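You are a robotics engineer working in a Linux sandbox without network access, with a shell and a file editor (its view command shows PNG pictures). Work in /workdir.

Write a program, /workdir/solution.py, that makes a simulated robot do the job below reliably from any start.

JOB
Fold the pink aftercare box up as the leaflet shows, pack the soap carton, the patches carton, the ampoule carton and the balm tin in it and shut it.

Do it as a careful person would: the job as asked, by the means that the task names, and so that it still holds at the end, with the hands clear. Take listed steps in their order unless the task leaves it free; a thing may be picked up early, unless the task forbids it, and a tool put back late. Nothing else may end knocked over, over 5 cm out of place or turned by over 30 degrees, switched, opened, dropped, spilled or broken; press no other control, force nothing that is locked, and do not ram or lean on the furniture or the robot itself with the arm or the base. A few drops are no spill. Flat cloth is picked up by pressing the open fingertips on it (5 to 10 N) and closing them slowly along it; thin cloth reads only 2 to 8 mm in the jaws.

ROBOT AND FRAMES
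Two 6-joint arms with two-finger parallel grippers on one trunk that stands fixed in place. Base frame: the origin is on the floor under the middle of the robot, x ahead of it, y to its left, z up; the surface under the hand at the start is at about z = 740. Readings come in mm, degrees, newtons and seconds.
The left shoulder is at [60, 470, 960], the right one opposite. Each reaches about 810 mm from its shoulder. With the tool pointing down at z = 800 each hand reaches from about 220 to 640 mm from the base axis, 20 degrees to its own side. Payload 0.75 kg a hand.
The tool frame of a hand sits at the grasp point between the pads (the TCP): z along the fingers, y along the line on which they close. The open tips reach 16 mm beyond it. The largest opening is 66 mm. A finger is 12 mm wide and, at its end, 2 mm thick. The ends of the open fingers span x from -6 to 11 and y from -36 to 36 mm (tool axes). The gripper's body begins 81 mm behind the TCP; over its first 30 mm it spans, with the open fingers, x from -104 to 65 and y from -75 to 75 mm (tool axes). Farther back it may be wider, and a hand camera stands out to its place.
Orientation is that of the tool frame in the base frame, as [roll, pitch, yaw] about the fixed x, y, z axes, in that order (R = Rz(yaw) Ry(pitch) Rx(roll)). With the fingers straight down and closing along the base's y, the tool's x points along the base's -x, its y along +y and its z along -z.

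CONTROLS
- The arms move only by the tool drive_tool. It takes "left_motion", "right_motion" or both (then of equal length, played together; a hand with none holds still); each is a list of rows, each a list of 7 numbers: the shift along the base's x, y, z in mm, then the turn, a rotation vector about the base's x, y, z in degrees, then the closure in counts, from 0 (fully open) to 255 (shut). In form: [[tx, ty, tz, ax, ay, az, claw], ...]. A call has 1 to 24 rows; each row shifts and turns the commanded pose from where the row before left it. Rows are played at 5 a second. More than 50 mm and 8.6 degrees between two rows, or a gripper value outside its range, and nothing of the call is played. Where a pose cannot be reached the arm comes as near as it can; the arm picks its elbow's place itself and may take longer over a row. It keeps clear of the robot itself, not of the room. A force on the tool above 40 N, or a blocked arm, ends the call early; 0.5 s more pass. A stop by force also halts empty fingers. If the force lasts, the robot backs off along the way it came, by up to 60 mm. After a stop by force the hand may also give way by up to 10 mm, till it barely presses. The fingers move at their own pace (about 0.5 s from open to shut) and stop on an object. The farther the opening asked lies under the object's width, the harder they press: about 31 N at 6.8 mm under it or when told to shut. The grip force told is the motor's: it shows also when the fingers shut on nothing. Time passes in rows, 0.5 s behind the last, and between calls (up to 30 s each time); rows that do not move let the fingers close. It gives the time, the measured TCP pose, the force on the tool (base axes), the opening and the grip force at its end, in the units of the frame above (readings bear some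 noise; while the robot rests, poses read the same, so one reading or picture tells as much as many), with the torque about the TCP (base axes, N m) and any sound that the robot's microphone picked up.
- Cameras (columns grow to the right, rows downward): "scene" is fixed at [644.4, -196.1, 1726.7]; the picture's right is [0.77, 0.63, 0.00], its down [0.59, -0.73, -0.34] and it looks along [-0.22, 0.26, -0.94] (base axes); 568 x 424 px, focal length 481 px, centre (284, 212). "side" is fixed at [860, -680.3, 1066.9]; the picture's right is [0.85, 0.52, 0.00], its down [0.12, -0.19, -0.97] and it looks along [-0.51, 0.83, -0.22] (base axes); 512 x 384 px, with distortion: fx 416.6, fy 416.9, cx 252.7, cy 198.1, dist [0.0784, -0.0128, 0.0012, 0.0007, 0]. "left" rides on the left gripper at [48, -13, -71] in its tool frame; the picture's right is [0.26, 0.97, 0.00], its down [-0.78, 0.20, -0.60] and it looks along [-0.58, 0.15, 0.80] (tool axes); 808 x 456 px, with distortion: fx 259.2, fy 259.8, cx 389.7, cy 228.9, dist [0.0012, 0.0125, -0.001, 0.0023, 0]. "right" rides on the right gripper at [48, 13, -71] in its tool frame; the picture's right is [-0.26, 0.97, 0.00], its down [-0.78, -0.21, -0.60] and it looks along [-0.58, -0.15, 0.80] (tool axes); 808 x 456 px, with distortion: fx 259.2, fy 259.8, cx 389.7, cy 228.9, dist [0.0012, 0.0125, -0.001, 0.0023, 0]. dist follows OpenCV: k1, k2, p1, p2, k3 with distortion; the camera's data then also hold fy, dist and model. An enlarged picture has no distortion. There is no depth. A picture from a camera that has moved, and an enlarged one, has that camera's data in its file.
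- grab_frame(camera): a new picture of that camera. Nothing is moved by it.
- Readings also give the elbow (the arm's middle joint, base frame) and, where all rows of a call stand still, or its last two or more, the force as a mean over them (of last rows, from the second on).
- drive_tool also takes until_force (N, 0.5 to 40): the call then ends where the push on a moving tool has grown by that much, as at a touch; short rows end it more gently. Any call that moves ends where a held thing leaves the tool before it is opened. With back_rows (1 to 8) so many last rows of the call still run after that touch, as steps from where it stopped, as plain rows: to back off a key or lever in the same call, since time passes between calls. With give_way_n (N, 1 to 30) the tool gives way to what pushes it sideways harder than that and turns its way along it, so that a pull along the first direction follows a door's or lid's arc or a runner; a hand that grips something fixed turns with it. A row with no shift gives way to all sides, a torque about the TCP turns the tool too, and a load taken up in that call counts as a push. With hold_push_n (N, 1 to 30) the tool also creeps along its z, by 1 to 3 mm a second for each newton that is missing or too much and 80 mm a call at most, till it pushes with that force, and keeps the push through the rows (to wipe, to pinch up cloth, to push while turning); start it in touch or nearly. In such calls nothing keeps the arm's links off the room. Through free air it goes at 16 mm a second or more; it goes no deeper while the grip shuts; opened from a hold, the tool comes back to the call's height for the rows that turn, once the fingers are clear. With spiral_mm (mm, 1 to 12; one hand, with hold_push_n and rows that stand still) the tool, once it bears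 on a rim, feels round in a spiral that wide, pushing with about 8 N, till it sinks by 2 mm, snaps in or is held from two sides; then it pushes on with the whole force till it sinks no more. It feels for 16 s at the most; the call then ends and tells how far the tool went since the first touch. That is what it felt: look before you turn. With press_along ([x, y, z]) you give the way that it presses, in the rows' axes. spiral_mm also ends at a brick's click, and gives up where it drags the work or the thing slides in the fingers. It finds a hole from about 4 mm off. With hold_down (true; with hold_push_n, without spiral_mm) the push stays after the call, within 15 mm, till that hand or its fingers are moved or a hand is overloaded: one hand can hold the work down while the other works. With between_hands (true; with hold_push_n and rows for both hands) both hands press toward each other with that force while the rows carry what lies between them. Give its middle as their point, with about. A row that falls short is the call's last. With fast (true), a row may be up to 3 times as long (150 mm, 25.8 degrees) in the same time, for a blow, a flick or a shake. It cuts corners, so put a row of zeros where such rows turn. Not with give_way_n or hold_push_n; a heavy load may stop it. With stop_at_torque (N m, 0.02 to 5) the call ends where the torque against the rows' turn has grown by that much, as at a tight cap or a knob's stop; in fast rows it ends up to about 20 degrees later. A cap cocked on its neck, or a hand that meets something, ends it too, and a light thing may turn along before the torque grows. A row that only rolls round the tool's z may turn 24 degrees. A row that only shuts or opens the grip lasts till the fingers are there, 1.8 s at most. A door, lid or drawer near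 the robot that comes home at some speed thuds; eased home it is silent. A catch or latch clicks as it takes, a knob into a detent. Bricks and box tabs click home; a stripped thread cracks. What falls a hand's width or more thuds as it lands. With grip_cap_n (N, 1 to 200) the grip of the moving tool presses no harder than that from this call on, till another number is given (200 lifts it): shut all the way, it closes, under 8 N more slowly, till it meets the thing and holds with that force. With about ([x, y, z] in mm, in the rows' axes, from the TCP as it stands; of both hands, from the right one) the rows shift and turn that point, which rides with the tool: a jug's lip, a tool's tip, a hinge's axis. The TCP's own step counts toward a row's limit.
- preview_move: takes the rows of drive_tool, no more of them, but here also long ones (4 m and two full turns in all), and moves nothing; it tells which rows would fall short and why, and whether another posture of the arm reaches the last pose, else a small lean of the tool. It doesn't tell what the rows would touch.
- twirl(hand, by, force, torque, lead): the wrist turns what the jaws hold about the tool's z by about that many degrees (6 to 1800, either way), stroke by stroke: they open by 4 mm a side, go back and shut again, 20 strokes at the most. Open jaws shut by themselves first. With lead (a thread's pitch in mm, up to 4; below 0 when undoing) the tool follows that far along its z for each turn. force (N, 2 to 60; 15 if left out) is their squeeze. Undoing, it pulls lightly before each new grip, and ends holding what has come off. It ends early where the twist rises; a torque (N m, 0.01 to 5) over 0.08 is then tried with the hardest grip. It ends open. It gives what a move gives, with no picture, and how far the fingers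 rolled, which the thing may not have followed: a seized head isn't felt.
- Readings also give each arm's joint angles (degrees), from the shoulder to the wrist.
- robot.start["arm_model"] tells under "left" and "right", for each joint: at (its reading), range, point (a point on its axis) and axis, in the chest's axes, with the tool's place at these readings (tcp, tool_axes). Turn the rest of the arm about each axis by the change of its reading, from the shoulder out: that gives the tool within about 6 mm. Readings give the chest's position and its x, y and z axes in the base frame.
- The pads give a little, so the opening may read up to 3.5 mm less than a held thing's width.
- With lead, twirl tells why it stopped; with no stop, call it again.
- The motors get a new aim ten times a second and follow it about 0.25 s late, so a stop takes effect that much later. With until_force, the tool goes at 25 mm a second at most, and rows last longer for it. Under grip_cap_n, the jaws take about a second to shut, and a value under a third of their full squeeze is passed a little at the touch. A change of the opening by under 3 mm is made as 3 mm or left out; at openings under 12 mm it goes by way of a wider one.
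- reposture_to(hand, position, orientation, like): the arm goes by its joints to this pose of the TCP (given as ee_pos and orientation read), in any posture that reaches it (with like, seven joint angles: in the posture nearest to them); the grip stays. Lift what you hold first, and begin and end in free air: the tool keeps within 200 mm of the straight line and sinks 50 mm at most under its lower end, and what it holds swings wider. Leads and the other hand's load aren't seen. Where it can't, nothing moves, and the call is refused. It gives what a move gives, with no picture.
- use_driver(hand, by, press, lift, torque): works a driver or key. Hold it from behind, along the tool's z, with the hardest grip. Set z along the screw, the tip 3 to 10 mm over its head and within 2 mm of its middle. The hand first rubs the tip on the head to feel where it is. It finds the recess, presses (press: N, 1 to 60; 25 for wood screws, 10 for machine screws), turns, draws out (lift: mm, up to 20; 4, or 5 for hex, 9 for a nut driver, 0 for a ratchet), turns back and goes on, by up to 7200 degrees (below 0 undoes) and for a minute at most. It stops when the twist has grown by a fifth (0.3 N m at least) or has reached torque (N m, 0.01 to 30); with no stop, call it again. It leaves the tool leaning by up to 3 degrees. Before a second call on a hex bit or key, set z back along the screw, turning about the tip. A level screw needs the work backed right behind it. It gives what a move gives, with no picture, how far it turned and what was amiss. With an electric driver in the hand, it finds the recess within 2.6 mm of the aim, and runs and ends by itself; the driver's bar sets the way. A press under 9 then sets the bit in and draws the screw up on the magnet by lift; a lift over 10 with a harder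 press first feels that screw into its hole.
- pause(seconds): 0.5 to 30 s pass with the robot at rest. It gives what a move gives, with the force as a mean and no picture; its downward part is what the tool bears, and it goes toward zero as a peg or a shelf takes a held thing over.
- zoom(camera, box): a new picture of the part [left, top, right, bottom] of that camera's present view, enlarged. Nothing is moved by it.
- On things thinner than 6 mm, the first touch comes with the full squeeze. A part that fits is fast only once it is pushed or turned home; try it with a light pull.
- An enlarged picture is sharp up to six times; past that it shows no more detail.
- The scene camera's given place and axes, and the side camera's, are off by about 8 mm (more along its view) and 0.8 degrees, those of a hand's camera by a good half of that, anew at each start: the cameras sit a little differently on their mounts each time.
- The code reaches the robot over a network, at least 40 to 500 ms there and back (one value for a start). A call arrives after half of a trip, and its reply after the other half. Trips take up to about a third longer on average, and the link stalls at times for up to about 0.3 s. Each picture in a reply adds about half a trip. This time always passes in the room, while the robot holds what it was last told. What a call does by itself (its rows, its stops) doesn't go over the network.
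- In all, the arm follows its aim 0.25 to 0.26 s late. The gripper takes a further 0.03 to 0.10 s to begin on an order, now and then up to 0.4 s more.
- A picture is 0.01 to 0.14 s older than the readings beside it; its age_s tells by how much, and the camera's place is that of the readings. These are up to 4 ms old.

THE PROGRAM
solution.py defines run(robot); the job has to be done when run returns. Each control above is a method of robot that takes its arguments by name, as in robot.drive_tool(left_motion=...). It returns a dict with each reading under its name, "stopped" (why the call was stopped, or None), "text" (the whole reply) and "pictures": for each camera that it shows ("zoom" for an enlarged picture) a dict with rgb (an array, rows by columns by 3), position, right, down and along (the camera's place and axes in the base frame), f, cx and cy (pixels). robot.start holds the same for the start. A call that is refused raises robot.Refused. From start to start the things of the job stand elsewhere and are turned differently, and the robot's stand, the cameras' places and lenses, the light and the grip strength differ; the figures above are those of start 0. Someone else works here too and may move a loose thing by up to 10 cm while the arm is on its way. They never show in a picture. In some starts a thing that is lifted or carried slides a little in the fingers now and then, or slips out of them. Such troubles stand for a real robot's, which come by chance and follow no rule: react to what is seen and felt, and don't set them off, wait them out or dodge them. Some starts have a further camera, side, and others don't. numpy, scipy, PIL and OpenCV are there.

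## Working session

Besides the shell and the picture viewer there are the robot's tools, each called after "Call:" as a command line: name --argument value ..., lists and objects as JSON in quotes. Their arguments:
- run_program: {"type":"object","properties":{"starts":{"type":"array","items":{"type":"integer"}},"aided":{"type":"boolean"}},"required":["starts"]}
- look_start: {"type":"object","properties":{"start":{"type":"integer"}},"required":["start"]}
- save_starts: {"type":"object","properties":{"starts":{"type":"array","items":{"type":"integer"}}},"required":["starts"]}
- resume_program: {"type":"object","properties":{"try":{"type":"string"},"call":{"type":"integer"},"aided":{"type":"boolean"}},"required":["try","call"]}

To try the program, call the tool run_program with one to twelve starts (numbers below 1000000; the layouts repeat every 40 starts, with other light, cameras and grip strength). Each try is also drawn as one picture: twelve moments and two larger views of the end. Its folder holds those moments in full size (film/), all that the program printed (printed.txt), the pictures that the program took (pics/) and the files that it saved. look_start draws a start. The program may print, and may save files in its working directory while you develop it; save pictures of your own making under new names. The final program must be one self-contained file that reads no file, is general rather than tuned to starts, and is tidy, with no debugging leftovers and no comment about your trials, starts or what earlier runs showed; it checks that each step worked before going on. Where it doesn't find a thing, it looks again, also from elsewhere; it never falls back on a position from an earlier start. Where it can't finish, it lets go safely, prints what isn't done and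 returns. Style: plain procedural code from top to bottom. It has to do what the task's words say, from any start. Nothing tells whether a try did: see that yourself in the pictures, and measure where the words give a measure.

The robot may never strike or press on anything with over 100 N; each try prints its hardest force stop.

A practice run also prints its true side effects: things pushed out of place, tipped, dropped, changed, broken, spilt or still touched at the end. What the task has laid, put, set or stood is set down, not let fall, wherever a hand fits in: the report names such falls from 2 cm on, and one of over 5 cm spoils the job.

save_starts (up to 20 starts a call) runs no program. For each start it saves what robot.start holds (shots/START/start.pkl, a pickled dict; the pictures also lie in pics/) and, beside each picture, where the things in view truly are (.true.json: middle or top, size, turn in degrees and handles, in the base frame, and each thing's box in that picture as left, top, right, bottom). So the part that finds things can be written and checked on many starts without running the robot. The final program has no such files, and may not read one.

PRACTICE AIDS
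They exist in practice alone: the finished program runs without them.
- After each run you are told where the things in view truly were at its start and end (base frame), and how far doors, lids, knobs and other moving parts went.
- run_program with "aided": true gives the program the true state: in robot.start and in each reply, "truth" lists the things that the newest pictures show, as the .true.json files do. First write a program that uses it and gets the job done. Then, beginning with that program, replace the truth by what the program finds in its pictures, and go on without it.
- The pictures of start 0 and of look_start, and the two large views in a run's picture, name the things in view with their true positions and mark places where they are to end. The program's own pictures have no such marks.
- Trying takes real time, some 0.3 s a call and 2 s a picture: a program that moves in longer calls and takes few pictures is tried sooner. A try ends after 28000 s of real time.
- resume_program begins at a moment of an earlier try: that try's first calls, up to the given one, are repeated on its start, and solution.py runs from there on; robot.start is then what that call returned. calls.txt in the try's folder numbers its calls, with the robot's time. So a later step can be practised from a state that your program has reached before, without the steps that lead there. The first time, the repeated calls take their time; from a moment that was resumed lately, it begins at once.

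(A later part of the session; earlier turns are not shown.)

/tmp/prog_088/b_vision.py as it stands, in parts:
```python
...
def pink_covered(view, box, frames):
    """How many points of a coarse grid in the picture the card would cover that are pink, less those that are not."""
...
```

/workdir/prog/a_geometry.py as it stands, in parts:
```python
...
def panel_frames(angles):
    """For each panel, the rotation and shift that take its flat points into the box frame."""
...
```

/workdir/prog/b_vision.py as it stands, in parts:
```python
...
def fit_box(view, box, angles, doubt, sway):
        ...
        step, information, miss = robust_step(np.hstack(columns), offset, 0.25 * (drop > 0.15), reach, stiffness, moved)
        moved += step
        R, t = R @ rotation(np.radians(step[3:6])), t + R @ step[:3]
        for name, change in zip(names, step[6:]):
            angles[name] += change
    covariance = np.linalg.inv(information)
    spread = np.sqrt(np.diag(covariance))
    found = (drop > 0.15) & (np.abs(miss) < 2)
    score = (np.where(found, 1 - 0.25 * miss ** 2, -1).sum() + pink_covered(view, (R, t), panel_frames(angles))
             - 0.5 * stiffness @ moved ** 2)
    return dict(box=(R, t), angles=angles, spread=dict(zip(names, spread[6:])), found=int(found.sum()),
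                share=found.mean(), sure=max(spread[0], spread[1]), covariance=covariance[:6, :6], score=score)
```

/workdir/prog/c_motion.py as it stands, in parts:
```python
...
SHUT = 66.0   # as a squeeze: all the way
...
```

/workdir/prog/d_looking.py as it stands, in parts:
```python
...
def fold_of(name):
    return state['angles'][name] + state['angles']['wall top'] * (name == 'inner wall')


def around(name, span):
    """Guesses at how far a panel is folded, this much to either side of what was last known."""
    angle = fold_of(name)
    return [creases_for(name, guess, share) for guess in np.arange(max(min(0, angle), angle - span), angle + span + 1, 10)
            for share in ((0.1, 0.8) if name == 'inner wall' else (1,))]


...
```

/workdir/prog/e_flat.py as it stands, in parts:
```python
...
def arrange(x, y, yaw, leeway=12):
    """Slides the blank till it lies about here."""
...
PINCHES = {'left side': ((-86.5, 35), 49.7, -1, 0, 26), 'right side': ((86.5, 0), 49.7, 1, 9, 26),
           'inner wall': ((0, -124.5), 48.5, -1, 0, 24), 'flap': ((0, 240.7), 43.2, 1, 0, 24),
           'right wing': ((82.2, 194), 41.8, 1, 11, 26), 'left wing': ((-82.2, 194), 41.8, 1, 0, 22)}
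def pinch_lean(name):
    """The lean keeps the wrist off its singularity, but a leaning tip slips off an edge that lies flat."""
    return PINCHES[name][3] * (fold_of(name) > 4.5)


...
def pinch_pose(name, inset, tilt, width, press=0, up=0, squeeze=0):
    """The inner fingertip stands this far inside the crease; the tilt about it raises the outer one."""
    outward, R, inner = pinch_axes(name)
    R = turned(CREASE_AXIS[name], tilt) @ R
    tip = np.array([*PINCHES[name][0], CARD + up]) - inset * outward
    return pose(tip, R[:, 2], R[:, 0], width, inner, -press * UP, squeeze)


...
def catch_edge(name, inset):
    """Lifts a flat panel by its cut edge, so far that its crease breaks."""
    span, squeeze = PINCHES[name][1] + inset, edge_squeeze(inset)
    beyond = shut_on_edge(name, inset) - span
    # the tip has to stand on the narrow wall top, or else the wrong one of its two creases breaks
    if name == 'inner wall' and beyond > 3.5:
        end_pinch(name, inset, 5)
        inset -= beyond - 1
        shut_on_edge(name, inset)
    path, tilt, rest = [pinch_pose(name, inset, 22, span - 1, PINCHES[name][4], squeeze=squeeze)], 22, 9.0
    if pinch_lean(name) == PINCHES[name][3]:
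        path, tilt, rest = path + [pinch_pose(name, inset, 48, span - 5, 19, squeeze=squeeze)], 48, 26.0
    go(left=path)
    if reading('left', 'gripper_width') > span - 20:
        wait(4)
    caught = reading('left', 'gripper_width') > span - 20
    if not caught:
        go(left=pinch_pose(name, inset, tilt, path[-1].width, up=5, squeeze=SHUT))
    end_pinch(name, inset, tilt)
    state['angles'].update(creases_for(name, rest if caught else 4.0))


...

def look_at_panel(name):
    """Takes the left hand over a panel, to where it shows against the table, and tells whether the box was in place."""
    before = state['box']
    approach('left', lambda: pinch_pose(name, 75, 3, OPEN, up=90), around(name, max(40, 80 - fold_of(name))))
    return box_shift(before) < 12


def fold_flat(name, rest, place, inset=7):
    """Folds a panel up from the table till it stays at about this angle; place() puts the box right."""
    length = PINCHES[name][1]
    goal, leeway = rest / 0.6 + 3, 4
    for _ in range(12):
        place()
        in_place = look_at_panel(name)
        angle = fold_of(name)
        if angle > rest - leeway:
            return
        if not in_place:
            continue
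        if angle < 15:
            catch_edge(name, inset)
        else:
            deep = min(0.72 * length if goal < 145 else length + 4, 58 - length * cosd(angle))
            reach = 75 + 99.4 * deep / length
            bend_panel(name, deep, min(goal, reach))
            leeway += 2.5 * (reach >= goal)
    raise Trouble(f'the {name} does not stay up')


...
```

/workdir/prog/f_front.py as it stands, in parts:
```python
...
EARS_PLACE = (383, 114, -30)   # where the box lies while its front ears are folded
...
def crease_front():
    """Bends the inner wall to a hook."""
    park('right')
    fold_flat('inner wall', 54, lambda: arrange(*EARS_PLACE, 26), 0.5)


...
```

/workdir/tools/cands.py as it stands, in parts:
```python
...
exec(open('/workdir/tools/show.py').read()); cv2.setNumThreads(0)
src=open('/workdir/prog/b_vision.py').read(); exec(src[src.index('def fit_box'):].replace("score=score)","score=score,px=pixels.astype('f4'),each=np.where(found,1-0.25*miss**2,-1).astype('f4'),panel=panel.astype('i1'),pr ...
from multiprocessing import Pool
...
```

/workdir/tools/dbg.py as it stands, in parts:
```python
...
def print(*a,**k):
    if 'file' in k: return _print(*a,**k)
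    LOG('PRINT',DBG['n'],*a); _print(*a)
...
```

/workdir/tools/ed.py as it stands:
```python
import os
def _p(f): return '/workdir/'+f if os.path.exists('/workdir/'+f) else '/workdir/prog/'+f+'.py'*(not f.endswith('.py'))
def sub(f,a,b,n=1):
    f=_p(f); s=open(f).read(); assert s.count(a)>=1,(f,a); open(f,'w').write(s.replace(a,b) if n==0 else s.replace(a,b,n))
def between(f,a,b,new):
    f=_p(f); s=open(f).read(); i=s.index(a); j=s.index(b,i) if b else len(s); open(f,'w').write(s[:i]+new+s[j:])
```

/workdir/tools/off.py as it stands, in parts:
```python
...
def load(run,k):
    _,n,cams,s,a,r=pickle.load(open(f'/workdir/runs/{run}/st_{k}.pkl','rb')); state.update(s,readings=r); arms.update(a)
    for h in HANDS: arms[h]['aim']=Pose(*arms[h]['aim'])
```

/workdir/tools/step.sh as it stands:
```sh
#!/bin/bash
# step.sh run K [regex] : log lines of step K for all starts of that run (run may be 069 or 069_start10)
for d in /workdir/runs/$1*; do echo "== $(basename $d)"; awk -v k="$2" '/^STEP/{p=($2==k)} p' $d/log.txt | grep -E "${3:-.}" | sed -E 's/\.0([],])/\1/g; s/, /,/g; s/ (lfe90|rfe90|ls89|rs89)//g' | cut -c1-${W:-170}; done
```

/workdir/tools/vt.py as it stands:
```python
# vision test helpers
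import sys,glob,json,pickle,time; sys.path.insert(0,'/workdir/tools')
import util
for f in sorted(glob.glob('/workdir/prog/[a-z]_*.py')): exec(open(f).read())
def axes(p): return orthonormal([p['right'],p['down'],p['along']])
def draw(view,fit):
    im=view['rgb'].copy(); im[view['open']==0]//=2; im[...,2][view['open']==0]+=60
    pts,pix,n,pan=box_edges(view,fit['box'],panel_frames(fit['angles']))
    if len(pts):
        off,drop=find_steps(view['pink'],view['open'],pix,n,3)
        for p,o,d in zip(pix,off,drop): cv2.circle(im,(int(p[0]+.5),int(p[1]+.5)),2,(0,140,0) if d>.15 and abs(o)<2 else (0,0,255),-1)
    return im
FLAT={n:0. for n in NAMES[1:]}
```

```bash
cd /workdir && cat > /tmp/cmp.py <<'EOF'
import pickle, numpy as np
L=pickle.load(open('/tmp/cands.pkl','rb'))
print(len(L)); o=L[0]; print(o.keys()); print(o['truth'] if not isinstance(o['truth'],(list,tuple)) else [type(x) for x in o['truth']]); print(o['doubt']); print(o['fits'][0].keys())
EOF
python /tmp/cmp.py; sed -n 1,60p tools/show.py
```

```text
1705
dict_keys(['d', 'n', 'hand', 'truth', 'doubt', 'fits'])
{'box': {'name': 'pink aftercare box', 'centre': [386.0, 179.0, 742.0], 'size': [173.0, 133.0, 3.0], 'yaw': -37.0, 'tilt': 0, 'foot_top_z': [740.0, 743.0]}, 'soap': {'name': 'soap carton', 'centre': [488.0, -91.0, 758.0], 'size': [62.0, 42.0, 20.0], 'yaw': -49.0, 'tilt': 0, 'foot_top_z': [748.0, 768.0]}, 'patches': {'name': 'patches carton', 'centre': [637.0, -94.0, 757.0], 'size': [66.0, 46.0, 18.0], 'yaw': -49.0, 'tilt': 0, 'foot_top_z': [748.0, 766.0]}, 'ampoule': {'name': 'ampoule carton', 'centre': [571.0, -18.0, 757.0], 'size': [70.0, 30.0, 19.0], 'yaw': -49.0, 'tilt': 0, 'foot_top_z': [748.0, 767.0]}, 'balm': {'name': 'balm tin', 'centre': [554.0, -166.0, 757.0], 'size': [46.0, 46.0, 18.0],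 'yaw': -49.0, 'tilt': 0, 'foot_top_z': [748.0, 766.0]}, 'left side': 0.0, 'back wall': 0.0, 'left back ear': 0.0, 'front wall': -0.0, 'left front ear': 0.0, 'lid': -0.0, 'wall top': 0.2, 'left wing': 0.0, 'right side': 0.0, 'right back ear': 0.0}
['left side', 'left front ear', 'left back ear']
dict_keys(['box', 'angles', 'spread', 'found', 'share', 'sure', 'covariance', 'score', 'px', 'each', 'panel', 'prior'])
# show.py run_dir n1 n2 ... : replays looks offline with the present vision code -> /tmp/a.png
exec(open('/workdir/tools/vt.py').read())
SHORT={n:''.join(w[0] for w in n.split()) for n in NAMES[1:]}; SHORT.update(lid='lid',flap='fl')
def picfile(d,n):
    calls=[int(l.split()[0]) for l in open(d+'/calls.txt') if l.split()[-1] in('grab_frame','zoom')]
    files=sorted((f for f in glob.glob(d+'/pics/*.png') if '/000_' not in f),key=lambda f:int(f.split('/')[-1].split('_')[0]))
    return files[calls.index(n)-len(calls)]
def replay(d,rec):
    rec['readings']={'right_grip_force':0,'right_gripper_width':66,**rec['readings']}
    h=rec['hand']; pic=util.load(picfile(d,rec['n'])); got={}
    class Rb:
        def grab_frame(s,camera): return {'pictures':{camera:pic}}
        def pause(s,seconds): return {**rec['readings'],'text':'','stopped':None}
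    state.update(clicks=0,guesses=(),robot=Rb(),readings=rec['readings'],box=rec['box'],angles=dict(rec['angles']),estimate=rec['estimate'].copy(),covariance=rec['covariance'].copy(),calibrated=rec['calibrated'])
    arms['right']=dict(holds=None); arms[h]=dict(model=rec['model'],mount=rec['mount'],holds=h=='right' and rec['readings']['right_grip_force']>4); g=globals(); sb=g['see_box']
    def spy(view,*a): got['view']=view; got.setdefault('fits',[]).append(sb(view,*a)); return got['fits'][-1]
    g['see_box']=spy; G=rec['doubt']
    if isinstance(G,dict): G=[x for k,s in G.items() for x in around(k,s)]
    rec['doubt']={k:1 for x in G for k in x}
    try: ok=look(h,G,rec['still'])
    finally: g['see_box']=sb
    fit=got['fits'][-1 if ok else 0]; T=rec['truth']; b=T.get('box'); A=fit['angles']
    err=np.array([*(state['box'][1][:2]-b['centre'][:2]),yaw_of(state['box'][0])-b['yaw']]) if b and ok else np.zeros(3)
    line=f"{d[-11:]} {rec['n']} {h[0]} {'ok' if ok else 'FAIL'} {len(got['fits'])} {fit['found']}/{fit['share']:.2f}/{fit['sure']:.1f} err {err.round(1).tolist()} "+' '.join(f"{SHORT[k]}={A[k]:.0f}({T.get(k,np.nan):.0f})~{fit['spread'][k]:.1f}" for k in A if k in rec['doubt'] or abs(A[k]-T.get(k,A[k]))>5)
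    return ok,got['view'],fit,err,line
if __name__=='__main__' and len(sys.argv)>1:
    ims=[]
    for a in sys.argv[1:]:
        if '_' in a: d='/workdir/runs/'+a; L={r['n']:r for r in pickle.load(open(d+'/looks.pkl','rb'))}; continue
        ok,v,fit,err,line=replay(d,L[int(a)]); print(line); ims.append(draw(v,fit))
    util.sheet(ims,'/tmp/a.png',2 if len(ims)<5 else 3,1.0 if len(ims)<5 else 0.66)
```

```bash
cd /workdir && cat > /tmp/cmp.py <<'EOF'
import pickle, numpy as np
from scipy.spatial.distance import cdist
L=pickle.load(open('/tmp/cands.pkl','rb'))
def sc(f,sig):
    cover=f['score']-f['each'].sum()+f['prior']
    if not sig: return f['score']
    w=1/np.exp(-cdist(f['px'],f['px'],'sqeuclidean')/2/sig**2).sum(1)
    return (w*f['each']).sum()+cover-f['prior']
def err(o,f):
    T=o['truth']; A=f['angles']; e={}
    for k in o['doubt']:
        if k in T and k not in('wall top',): e[k]=A[k]-T[k]
    return e
res={}
for sig in (0,1.5,2,3):
    bad=[]
    for i,o in enumerate(L):
        if not o['fits']: continue
        f=max(o['fits'],key=lambda f:sc(f,sig)); e=err(o,f)
        m=max([abs(v) for v in e.values()],default=0)
        res[sig,i]=(m,e)
        if m>12: bad.append(i)
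    print(sig,len(bad), sum(res[sig,i][0]>25 for i in bad), np.mean([res[sig,i][0] for i in range(len(L)) if (sig,i) in res]))
for i,o in enumerate(L):
    if (0,i) in res and abs(res[0,i][0]-res[2,i][0])>5:
        print(o['d'][-12:],o['n'],o['hand'],{k:round(v) for k,v in res[0,i][1].items() if abs(v)>4},'->',{k:round(v) for k,v in res[2,i][1].items() if abs(v)>4})
EOF
python /tmp/cmp.py
```

```text
0 60 27 2.8085257456695465
1.5 56 26 2.6965847249038473
2 54 27 2.7041849497596666
3 54 30 2.735407529176466
098_start114 779 right {'flap': 11} -> {'flap': 5}
098_start115 395 left {'right back ear': 12} -> {'right back ear': 29}
098_start120 418 left {'right wing': 66} -> {}
098_start120 432 left {'right wing': 66} -> {'right wing': 53}
098_start120 511 left {'right wing': 67} -> {'right wing': 54}
098_start121 336 right {'inner wall': -7} -> {}
098_start122 342 left {'inner wall': -11} -> {}
/098_start93 780 right {'flap': 20} -> {}
097_start105 790 right {'flap': 15} -> {'flap': 5}
097_start106 261 left {'inner wall': -21} -> {'inner wall': -6}
097_start106 1137 right {} -> {'lid': -8, 'back wall': 7}
097_start107 301 left {'inner wall': -15} -> {'inner wall': -9}
097_start107 343 right {'inner wall': -45} -> {'inner wall': 8}
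097_start107 864 right {'flap': 11} -> {'flap': 5}
097_start108 809 right {'flap': 18} -> {'flap': 13}
097_start111 462 left {} -> {'right wing': -11}
097_start112 799 right {'flap': 8} -> {}
/097_start95 833 right {} -> {'flap': 10}
/095_start79 822 right {'flap': 12} -> {'flap': 6}
/095_start85 66 left {} -> {'left side': -7}
/095_start87 321 right {'inner wall': 11} -> {'inner wall': -6}
/095_start91 303 left {'inner wall': 10} -> {}
/095_start91 831 right {'flap': 11} -> {'flap': 5}
/095_start92 355 right {'inner wall': -9} -> {'inner wall': -44}
```

```bash
cd /workdir && cat >> /tmp/cmp.py <<'EOF'
print('---- bad with old')
for i,o in enumerate(L):
    if (0,i) in res and res[0,i][0]>18:
        T=o['truth']
        best=min(max([abs(v) for v in err(o,f).values()],default=0) for f in o['fits'])
        print(o['d'][-12:],o['n'],o['hand'],{k:(round(v),round(T[k])) for k,v in res[0,i][1].items() if abs(v)>8},'new',round(res[2,i][0]),'best cand',round(best))
EOF
python /tmp/cmp.py | sed -n '/----/,$p'
```

```text
---- bad with old
098_start106 259 left {'inner wall': (-19, 23)} new 19 best cand 1
098_start113 318 right {'inner wall': (-43, 53)} new 43 best cand 2
098_start115 325 right {'inner wall': (-43, 54)} new 43 best cand 2
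098_start116 273 left {'inner wall': (-20, 24)} new 20 best cand 1
098_start116 327 right {'inner wall': (-43, 54)} new 43 best cand 3
098_start117 312 right {'inner wall': (-42, 53)} new 42 best cand 4
098_start120 418 left {'right wing': (66, 0)} new 1 best cand 0
098_start120 432 left {'right wing': (66, 0)} new 53 best cand 53
098_start120 447 left {'right wing': (54, 0)} new 54 best cand 53
098_start120 463 left {'right wing': (53, 0)} new 52 best cand 52
098_start120 479 left {'right wing': (52, 0)} new 52 best cand 52
098_start120 495 left {'right wing': (53, 0)} new 53 best cand 52
098_start120 511 left {'right wing': (67, 0)} new 54 best cand 54
098_start120 525 left {'right wing': (54, 0)} new 54 best cand 53
098_start120 541 left {'right wing': (52, 0)} new 52 best cand 52
098_start120 557 left {'right wing': (52, 0)} new 52 best cand 52
098_start120 573 left {'right wing': (53, 0)} new 53 best cand 53
098_start120 1023 right {'flap': (19, 53)} new 19 best cand 6
/098_start93 244 left {'inner wall': (-20, 24)} new 20 best cand 1
/098_start93 300 right {'inner wall': (-43, 54)} new 43 best cand 7
/098_start93 780 right {'flap': (20, 50)} new 4 best cand 4
/098_start94 258 left {'inner wall': (-21, 24)} new 21 best cand 1
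/098_start94 312 right {'inner wall': (-41, 51)} new 41 best cand 4
097_start105 258 left {'inner wall': (-21, 25)} new 21 best cand 1
097_start106 261 left {'inner wall': (-21, 24)} new 6 best cand 1
097_start106 896 left {'flap': (26, 35)} new 26 best cand 2
097_start106 909 right {'flap': (26, 35)} new 26 best cand 23
097_start106 968 left {'flap': (25, 36)} new 25 best cand 5
097_start106 1103 right {'lid': (22, 67), 'flap': (77, 8)} new 77 best cand 5
097_start107 343 right {'inner wall': (-45, 54)} new 8 best cand 4
097_start108 265 left {'inner wall': (-19, 24)} new 19 best cand 1
097_start110 256 left {'inner wall': (-20, 25)} new 20 best cand 1
097_start110 299 right {'inner wall': (-36, 42)} new 36 best cand 9
097_start114 295 left {'inner wall': (-22, 27)} new 22 best cand 1
/095_start78 243 left {'inner wall': (-19, 23)} new 19 best cand 1
/095_start83 326 right {'inner wall': (-24, 52)} new 24 best cand 2
/095_start83 340 right {'inner wall': (-22, 52)} new 22 best cand 4
/095_start88 359 left {'inner wall': (-44, 53)} new 44 best cand 2
/095_start88 368 right {'inner wall': (-36, 53)} new 36 best cand 4
/095_start88 387 left {'inner wall': (-38, 54)} new 38 best cand 3
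/095_start88 396 right {'inner wall': (-44, 54)} new 44 best cand 7
/095_start89 265 left {'inner wall': (-20, 24)} new 20 best cand 1
/095_start91 279 left {'inner wall': (-21, 23)} new 21 best cand 0
```

```bash
cd /workdir && cat >> /tmp/cmp.py <<'EOF'
print('==== 1.5')
for i,o in enumerate(L):
    if (0,i) in res and abs(res[0,i][0]-res[1.5,i][0])>5:
        T=o['truth']
        print(o['d'][-12:],o['n'],o['hand'],{k:round(v) for k,v in res[0,i][1].items() if abs(v)>4},'->',{k:(round(v),round(T[k])) for k,v in res[1.5,i][1].items() if abs(v)>4})
        if o['n'] in (418,395,462):
            for f in o['fits']: print('    ',{k:round(f['angles'][k]) for k in o['doubt']},[round(sc(f,s),1) for s in (0,1.5,2,3)],f['found'],round(f['share'],2))
EOF
python /tmp/cmp.py | sed -n '/====/,$p'
```

```text
==== 1.5
098_start120 418 left {'right wing': 66} -> {}
     {'right wing': 1} [np.float64(2067.9), np.float64(2051.9), np.float64(2037.0), np.float64(2015.2)] 153 0.85
     {'right wing': 1} [np.float64(2067.9), np.float64(2051.9), np.float64(2037.0), np.float64(2015.2)] 153 0.85
     {'right wing': 2} [np.float64(2066.0), np.float64(2049.9), np.float64(2035.0), np.float64(2013.2)] 153 0.85
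     {'right wing': 4} [np.float64(2058.4), np.float64(2042.4), np.float64(2027.7), np.float64(2006.6)] 152 0.85
     {'right wing': 32} [np.float64(2042.4), np.float64(2018.7), np.float64(2001.6), np.float64(1981.9)] 179 0.82
     {'right wing': 48} [np.float64(2028.9), np.float64(2015.3), np.float64(2003.5), np.float64(1987.5)] 138 0.78
     {'right wing': 52} [np.float64(2064.9), np.float64(2041.0), np.float64(2023.5), np.float64(2002.6)] 182 0.84
     {'right wing': 53} [np.float64(2055.9), np.float64(2032.7), np.float64(2016.1), np.float64(1996.9)] 177 0.82
     {'right wing': 67} [np.float64(2070.4), np.float64(2024.4), np.float64(1997.8), np.float64(1972.5)] 212 0.84
     {'right wing': 69} [np.float64(2064.7), np.float64(2017.9), np.float64(1991.9), np.float64(1967.9)] 211 0.83
     {'right wing': 0} [np.float64(2058.2), np.float64(2041.7), np.float64(2027.5), np.float64(2008.4)] 158 0.8
     {'right wing': 0} [np.float64(2058.2), np.float64(2041.7), np.float64(2027.5), np.float64(2008.4)] 158 0.8
     {'right wing': 2} [np.float64(2061.0), np.float64(2045.1), np.float64(2030.8), np.float64(2010.4)] 153 0.83
     {'right wing': 4} [np.float64(2050.4), np.float64(2034.8), np.float64(2021.3), np.float64(2002.6)] 153 0.81
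     {'right wing': 32} [np.float64(2035.6), np.float64(2013.9), np.float64(1997.6), np.float64(1978.7)] 174 0.82
     {'right wing': 48} [np.float64(2016.4), np.float64(2003.1), np.float64(1992.7), np.float64(1980.2)] 140 0.73
     {'right wing': 52} [np.float64(2028.9), np.float64(2014.8), np.float64(2003.7), np.float64(1990.3)] 148 0.75
     {'right wing': 53} [np.float64(2055.8), np.float64(2032.5), np.float64(2016.0), np.float64(1996.8)] 177 0.82
     {'right wing': 66} [np.float64(2011.8), np.float64(1994.7), np.float64(1979.8), np.float64(1962.0)] 140 0.79
     {'right wing': 69} [np.float64(2001.0), np.float64(1983.9), np.float64(1969.3), np.float64(1952.9)] 137 0.77
098_start120 432 left {'right wing': 66} -> {'right wing': (53, 0)}
098_start120 511 left {'right wing': 67} -> {'right wing': (54, 0)}
098_start121 336 right {'inner wall': -7} -> {}
098_start122 342 left {'inner wall': -11} -> {}
/098_start93 780 right {'flap': 20} -> {}
097_start105 790 right {'flap': 15} -> {'flap': (5, 54)}
097_start106 936 left {'flap': 9} -> {}
097_start107 343 right {'inner wall': -45} -> {'inner wall': (8, 54)}
097_start107 864 right {'flap': 11} -> {'flap': (5, 51)}
097_start108 809 right {'flap': 18} -> {'flap': (13, 51)}
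097_start111 462 left {} -> {'right wing': (-11, 34)}
     {'right wing': 27} [np.float64(2438.6), np.float64(2428.2), np.float64(2411.2), np.float64(2376.4)] 199 0.95
     {'right wing': 15} [np.float64(2421.7), np.float64(2412.3), np.float64(2396.0), np.float64(2361.8)] 200 0.94
     {'right wing': 18} [np.float64(2433.0), np.float64(2423.3), np.float64(2406.8), np.float64(2372.4)] 199 0.94
     {'right wing': 23} [np.float64(2438.7), np.float64(2428.7), np.float64(2411.8), np.float64(2377.1)] 199 0.95
     {'right wing': 29} [np.float64(2438.4), np.float64(2428.0), np.float64(2411.1), np.float64(2376.4)] 198 0.95
     {'right wing': 34} [np.float64(2439.1), np.float64(2428.5), np.float64(2411.7), np.float64(2377.1)] 199 0.95
     {'right wing': 38} [np.float64(2434.5), np.float64(2423.8), np.float64(2407.1), np.float64(2373.0)] 200 0.95
     {'right wing': 43} [np.float64(2425.8), np.float64(2415.0), np.float64(2398.3), np.float64(2364.9)] 201 0.96
     {'right wing': 47} [np.float64(2423.4), np.float64(2412.7), np.float64(2395.9), np.float64(2362.1)] 200 0.95
     {'right wing': 60} [np.float64(2371.7), np.float64(2361.4), np.float64(2346.7), np.float64(2320.0)] 183 0.87
097_start112 799 right {'flap': 8} -> {}
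/097_start95 833 right {} -> {'flap': (10, 46)}
/095_start87 321 right {'inner wall': 11} -> {'inner wall': (-6, 54)}
/095_start91 831 right {'flap': 11} -> {'flap': (5, 52)}
/095_start92 355 right {'inner wall': -9} -> {'inner wall': (-44, 54)}
```

```bash
cd /workdir && cat > /tmp/e.py <<'EOF'
exec(open('/workdir/tools/ed.py').read())
sub('b_vision',"""    score = (np.where(found, 1 - 0.25 * miss ** 2, -1).sum() + pink_covered(view, (R, t), panel_frames(angles))
""","""    # edges that coincide in the picture count once
    crowd = np.exp(-((pixels[:, None] - pixels) ** 2).sum(2) / 4.5).sum(1)
    score = (np.where(found, 1 - 0.25 * miss ** 2, -1) @ (1 / crowd) + pink_covered(view, (R, t), panel_frames(angles))
""")
sub('e_flat',"""    if pinch_lean(name) == PINCHES[name][3]:
""","""    if squeeze != SHUT:
        path, tilt, rest = [pinch_pose(name, inset, 30, span - 1, PINCHES[name][4], squeeze=squeeze)], 30, 20.0
    elif pinch_lean(name) == PINCHES[name][3]:
""")
sub('e_flat',"def look_at_panel(name):","def look_at_panel(name, doubt):")
sub('e_flat',"around(name, max(40, 80 - fold_of(name))))","around(name, max(doubt, 80 - fold_of(name))))")
sub('e_flat',"def fold_flat(name, rest, place, inset=7):","def fold_flat(name, rest, place, inset=7, leeway=4):")
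sub('e_flat',"""    goal, leeway = rest / 0.6 + 3, 4
    for _ in range(12):
        place()
        in_place = look_at_panel(name)
""","""    goal = rest / 0.6 + 3
    for tries in range(12):
        place()
        in_place = look_at_panel(name, 40 if tries < 5 else 80)
""")
sub('f_front',"arrange(*EARS_PLACE, 26), 0.5)","arrange(*EARS_PLACE, 26), inset=0.5, leeway=1)")
EOF
python /tmp/e.py; grep -n "look_at_panel" prog/* tools/*.py | head; cat tools/build.py; cat tools/harness.py 2>/dev/null | head -120
```

```text
prog/e_flat.py:232:def look_at_panel(name, doubt):
prog/e_flat.py:245:        in_place = look_at_panel(name, 40 if tries < 5 else 80)
tools/dbg.py:57:    while f.f_code.co_name in('approach','<genexpr>','<lambda>','wrapped','look_at_panel','look_at_front','look_at_lid'): f=f.f_back
# usage: build.py [final] [last=N] [from=runs/X/st_K.pkl] [nowatch] [extra.py ...] -> solution.py
import sys,glob,zlib,base64,pickle
src=''.join(open(f).read() for f in sorted(glob.glob('/workdir/prog/[a-z]_*.py'))); A=sys.argv[1:]
if 'final' not in A:
    src+='\n'+open('/workdir/tools/dbg.py').read()
    for a in A:
        if a.startswith('last='): src+='LAST=%s\n'%a[5:]
        elif a=='nowatch': src+='WATCH=False\n'
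        elif a.startswith('from='): b=open(a[5:],'rb').read(); s=pickle.loads(b); src+='BLOB[%r]=%r\n'%(tuple(s[5]['left_ee_pos']+s[5]['right_ee_pos']),base64.b64encode(zlib.compress(b))); print(a,'resume at call',s[1])
        else: src+=open(a).read()
open('/workdir/solution.py','w').write(src)
exec(compile(src,'solution.py','exec'),{})
```

```bash
cd /workdir && for s in 115 116 117 120; do echo == $s; tools/step.sh 098_start$s 7 | tail -40 | cut -c1-170 | grep -i -E "left wing|lw" | head -12; done; python tools/rolls.py 098 097 | tail -40
```

```text
== 115
   shut_on_edge 486 left wing 16 -> 54.9 
   ~ catch_edge 489 lw10 lbe85 rw88 rbe84 [357,99,-19,0]
   catch_edge 491 left wing 16 ->  
 look 494 fold_flat l   109/1.00/1.2 [363,93,-19] err [4,-4,-0] nudge 0.1 lw=11(10)
   shut_on_edge 499 left wing 16 -> 55.0 
   ~ catch_edge 502 lw27 lbe85 rw88 rbe84 [359,96,-20,0]
   catch_edge 504 left wing 16 ->  
 look 507 fold_flat l FAILED wide 20/0.20/3.3 [363,93,-19] err [-36,10,3] nudge 0.0 lw=42(28)
 look 516 find_box l FAILED wide 6/0.03/6.4 [363,93,-19] err [158,-229,141] nudge 0.0 lw=70(28)
 look 519 find_box l FAILED wide 9/0.08/2.7 [363,93,-19] err [70,-175,157] nudge 0.0 lw=26(28)
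 look 522 find_box l FAILED wide 59/0.28/4.9 [363,93,-19] err [-95,-403,-130] nudge 0.0 lw=40(28)
 look 526 find_box l FAILED wide 1/0.01/8.0 [363,93,-19] err [271,-30,107] nudge 0.0 lw=26(28)
== 116
 look 471 fold_flat l   112/1.00/1.3 [347,92,-16] err [4,-3,0] nudge 0.1 lw=1(0)
   shut_on_edge 476 left wing 16 -> 58.8 
   ~ catch_edge 479 lw12 lbe85 rw91 rbe86 [343,94,-17,0]
   catch_edge 481 left wing 16 ->  
 look 484 fold_flat l   107/0.99/1.4 [348,92,-17] err [5,-2,0] nudge 0.1 lw=12(12)
   shut_on_edge 489 left wing 16 -> 57.3 
   ~ catch_edge 492 lw28 lbe85 rw91 rbe86 [343,93,-18,0]
   catch_edge 494 left wing 16 ->  
 look 497 fold_flat l   105/1.00/1.2 [351,90,-19] err [4,-2,-0] nudge 0.1 lw=29(28)
   ~ bend_panel 508 lw127 lbe85 rw90 rbe86 [347,92,-19,0]
   bend_panel 511 left wing 21.4 125.8 ->  
 look 514 fold_flat l   107/1.00/1.3 [355,88,-19] err [5,-3,1] nudge 0.0 lw=74(74)
== 117
 look 460 fold_flat l   105/1.00/1.8 [362,94,-18] err [-1,2,1] nudge 0.3 wt=80(85) lw=0(0)
   shut_on_edge 465 left wing 16 -> 55.9 
   ~ catch_edge 468 lw14 lbe86 rw90 rbe82 [362,92,-19,0]
   catch_edge 470 left wing 16 ->  
 look 473 fold_flat l   105/1.00/1.7 [361,94,-19] err [-2,2,1] nudge 0.2 wt=80(85) lw=13(14)
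   shut_on_edge 478 left wing 16 -> 50.0 
   ~ catch_edge 481 lw66 lbe86 rw90 rbe82 [362,91,-20,0]
   catch_edge 483 left wing 16 ->  
 look 486 fold_flat l   101/1.00/1.6 [366,89,-21] err [-2,2,0] nudge 0.2 wt=80(85) lw=32(35)
   ~ bend_panel 497 lw124 lbe86 rw90 rbe82 [367,87,-22,0]
   bend_panel 500 left wing 22.7 129.1 ->  
 look 503 fold_flat l   103/1.00/1.8 [373,86,-21] err [-0,2,0] nudge 0.1 wt=80(85) lw=72(72)
== 120
 look 665 fold_flat l   91/1.00/2.4 [361,90,-18] err [2,-3,0] nudge 0.0 lw=1(0)
   shut_on_edge 670 left wing 16 -> 57.4 
   ~ catch_edge 673 lw10 lbe87 rw91 rbe85 [359,94,-19,0]
   catch_edge 675 left wing 16 ->  
 look 678 fold_flat l   90/0.99/2.1 [363,89,-19] err [2,-3,0] nudge 0.1 lw=10(10)
   shut_on_edge 683 left wing 16 -> 56.5 
   ~ catch_edge 688 lw29 lbe87 rw91 rbe85 [362,90,-21,0]
   catch_edge 691 left wing 16 ->  
 look 694 fold_flat l   93/1.00/1.6 [363,88,-23] err [1,-2,0] nudge 0.1 lw=28(29)
   ~ bend_panel 705 lw126 lbe87 rw91 rbe85 [362,90,-23,0]
   bend_panel 708 left wing 21.0 125.1 ->  
 look 711 fold_flat l   87/1.00/2.0 [366,88,-23] err [3,-2,0] nudge 0.0 lw=74(74)
097_110 #2 hook 33 (wt -1) est 36 sides 76,76 bends 1 n 12 endwt 91 [1.7,-0.3,-1.3] w 56.1 inner wall meets
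098_122 #1 hook 36 (wt -1) est 45 sides 75,76 bends 1 n 0 endwt 94 [1.8,1.1,1.1] w 61.4 far finger has c
098_122 #2 hook 38 (wt -1) est 45 sides 75,76 bends 1 n 0 endwt 94 [2.4,0.9,1.2] w 60.5 far finger has c
098_122 #3 hook 38 (wt -1) est 44 sides 74,76 bends 1 n 0 endwt 94 [0.9,2,0.3] w 61.8 far finger has c
098_122 #4 hook 40 (wt -1) est 47 sides 74,75 bends 1 n 0 endwt 94 [1.3,0.9,-0.1] w 62.4 far finger has c
098_122 #5 hook 41 (wt -1) est 43 sides 74,75 bends 1 n 13 endwt 94 [2.5,0.7,0.2] w 51.8 
097_110 #1 hook 42 (wt -0) est 47 sides 76,76 bends 1 n 0 endwt 91 [0.6,-1.1,-1.8] w 60.2 far finger has c
097_110 #0 hook 42 (wt 1) est 50 sides 78,76 bends 1 n 12 endwt 91 [1.1,0.3,0.6] w 56.8 inner wall meets
097_110 #3 hook 43 (wt 0) est 44 sides 75,75 bends 1 n 11 endwt 91 [1.1,0.9,0.7] w 52.0 
098_122 #0 hook 43 (wt 1) est 46 sides 77,78 bends 1 n 0 endwt 94 [1.1,-0.3,-0] w 61.4 far finger has c
098_120 #1 hook 44 (wt -1) est 44 sides 74,75 bends 1 n 10 endwt 82 [0.1,1.8,0.9] w 52.2 
098_120 #0 hook 44 (wt 1) est 45 sides 76,77 bends 1 n 12 endwt 82 [0.8,0.2,0.1] w 56.8 inner wall meets
097_112 #0 hook 51 (wt 1) est 52 sides 78,79 bends 1 n 10 endwt 92 [0,-0,2] w 52.1 
097_93 #0 hook 52 (wt 1) est 54 sides 76,78 bends 1 n 11 endwt 92 [0.3,-0.8,-0.5] w 52.3 
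098_94 #0 hook 52 (wt 1) est 58 sides 75,79 bends 1 n 10 endwt 88 [1,-0.9,1.1] w 52.1 
097_108 #0 hook 53 (wt 1) est 51 sides 78,78 bends 2 n 10 endwt 92 [0.3,1.4,-0.3] w 52.1 
098_106 #0 hook 54 (wt 1) est 55 sides 76,77 bends 1 n 10 endwt 94 [0.1,0.6,-0] w 52.4 
097_105 #0 hook 54 (wt 1) est 55 sides 76,79 bends 2 n 11 endwt 93 [1,0.5,0.1] w 52.2 
098_117 #0 hook 54 (wt 1) est 62 sides 78,78 bends 2 n 11 endwt 91 [2.1,1.5,0.1] w 53.5 
097_95 #0 hook 54 (wt 1) est 68 sides 77,77 bends 2 n 10 endwt 94 [0.6,-0,0.1] w 52.1 
098_121 #0 hook 54 (wt 1) est 56 sides 73,78 bends 2 n 12 endwt 92 [0.6,0.7,0.1] w 52.2 
098_113 #0 hook 54 (wt 1) est 58 sides 78,78 bends 1 n 10 endwt 94 [0.5,0.6,-0] w 52.3 
098_114 #0 hook 55 (wt 1) est 54 sides 77,78 bends 2 n 10 endwt 93 [-0.3,-0.7,-0.9] w 52.0 
097_106 #0 hook 55 (wt 1) est 57 sides 76,78 bends 1 n 11 endwt 92 [1.5,0,-0.4] w 52.4 
098_115 #0 hook 55 (wt 1) est 62 sides 77,78 bends 2 n 11 endwt 82 [-0.8,0.8,-1.3] w 51.9 
098_116 #0 hook 55 (wt 1) est 60 sides 75,78 bends 1 n 10 endwt 81 [-0.1,2.3,0.1] w 52.2 
098_93 #0 hook 55 (wt 1) est 60 sides 75,79 bends 2 n 11 endwt 93 [1.2,1.7,0.7] w 52.3 
097_107 #0 hook 55 (wt 1) est 54 sides 78,79 bends 2 n 11 endwt 91 [0.1,0.9,-0.1] w 52.1 
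097_114 #0 hook 56 (wt 1) est 55 sides 75,80 bends 2 n 13 endwt 94 [0.9,0.4,-0.6] w 52.0 
097_111 #0 hook 56 (wt 1) est 67 sides 74,76 bends 2 n 11 endwt 90 [2.1,-0.3,0.6] w 51.8 
098_110 #0 hook 56 (wt 1) est 55 sides 78,80 bends 2 n 11 endwt 89 [-0.4,-1.5,-0] w 52.0 
097_109 #0 hook 58 (wt 1) est 68 sides 74,79 bends 1 n 10 endwt 92 [1.2,-0.4,-0.2] w 52.0 
```

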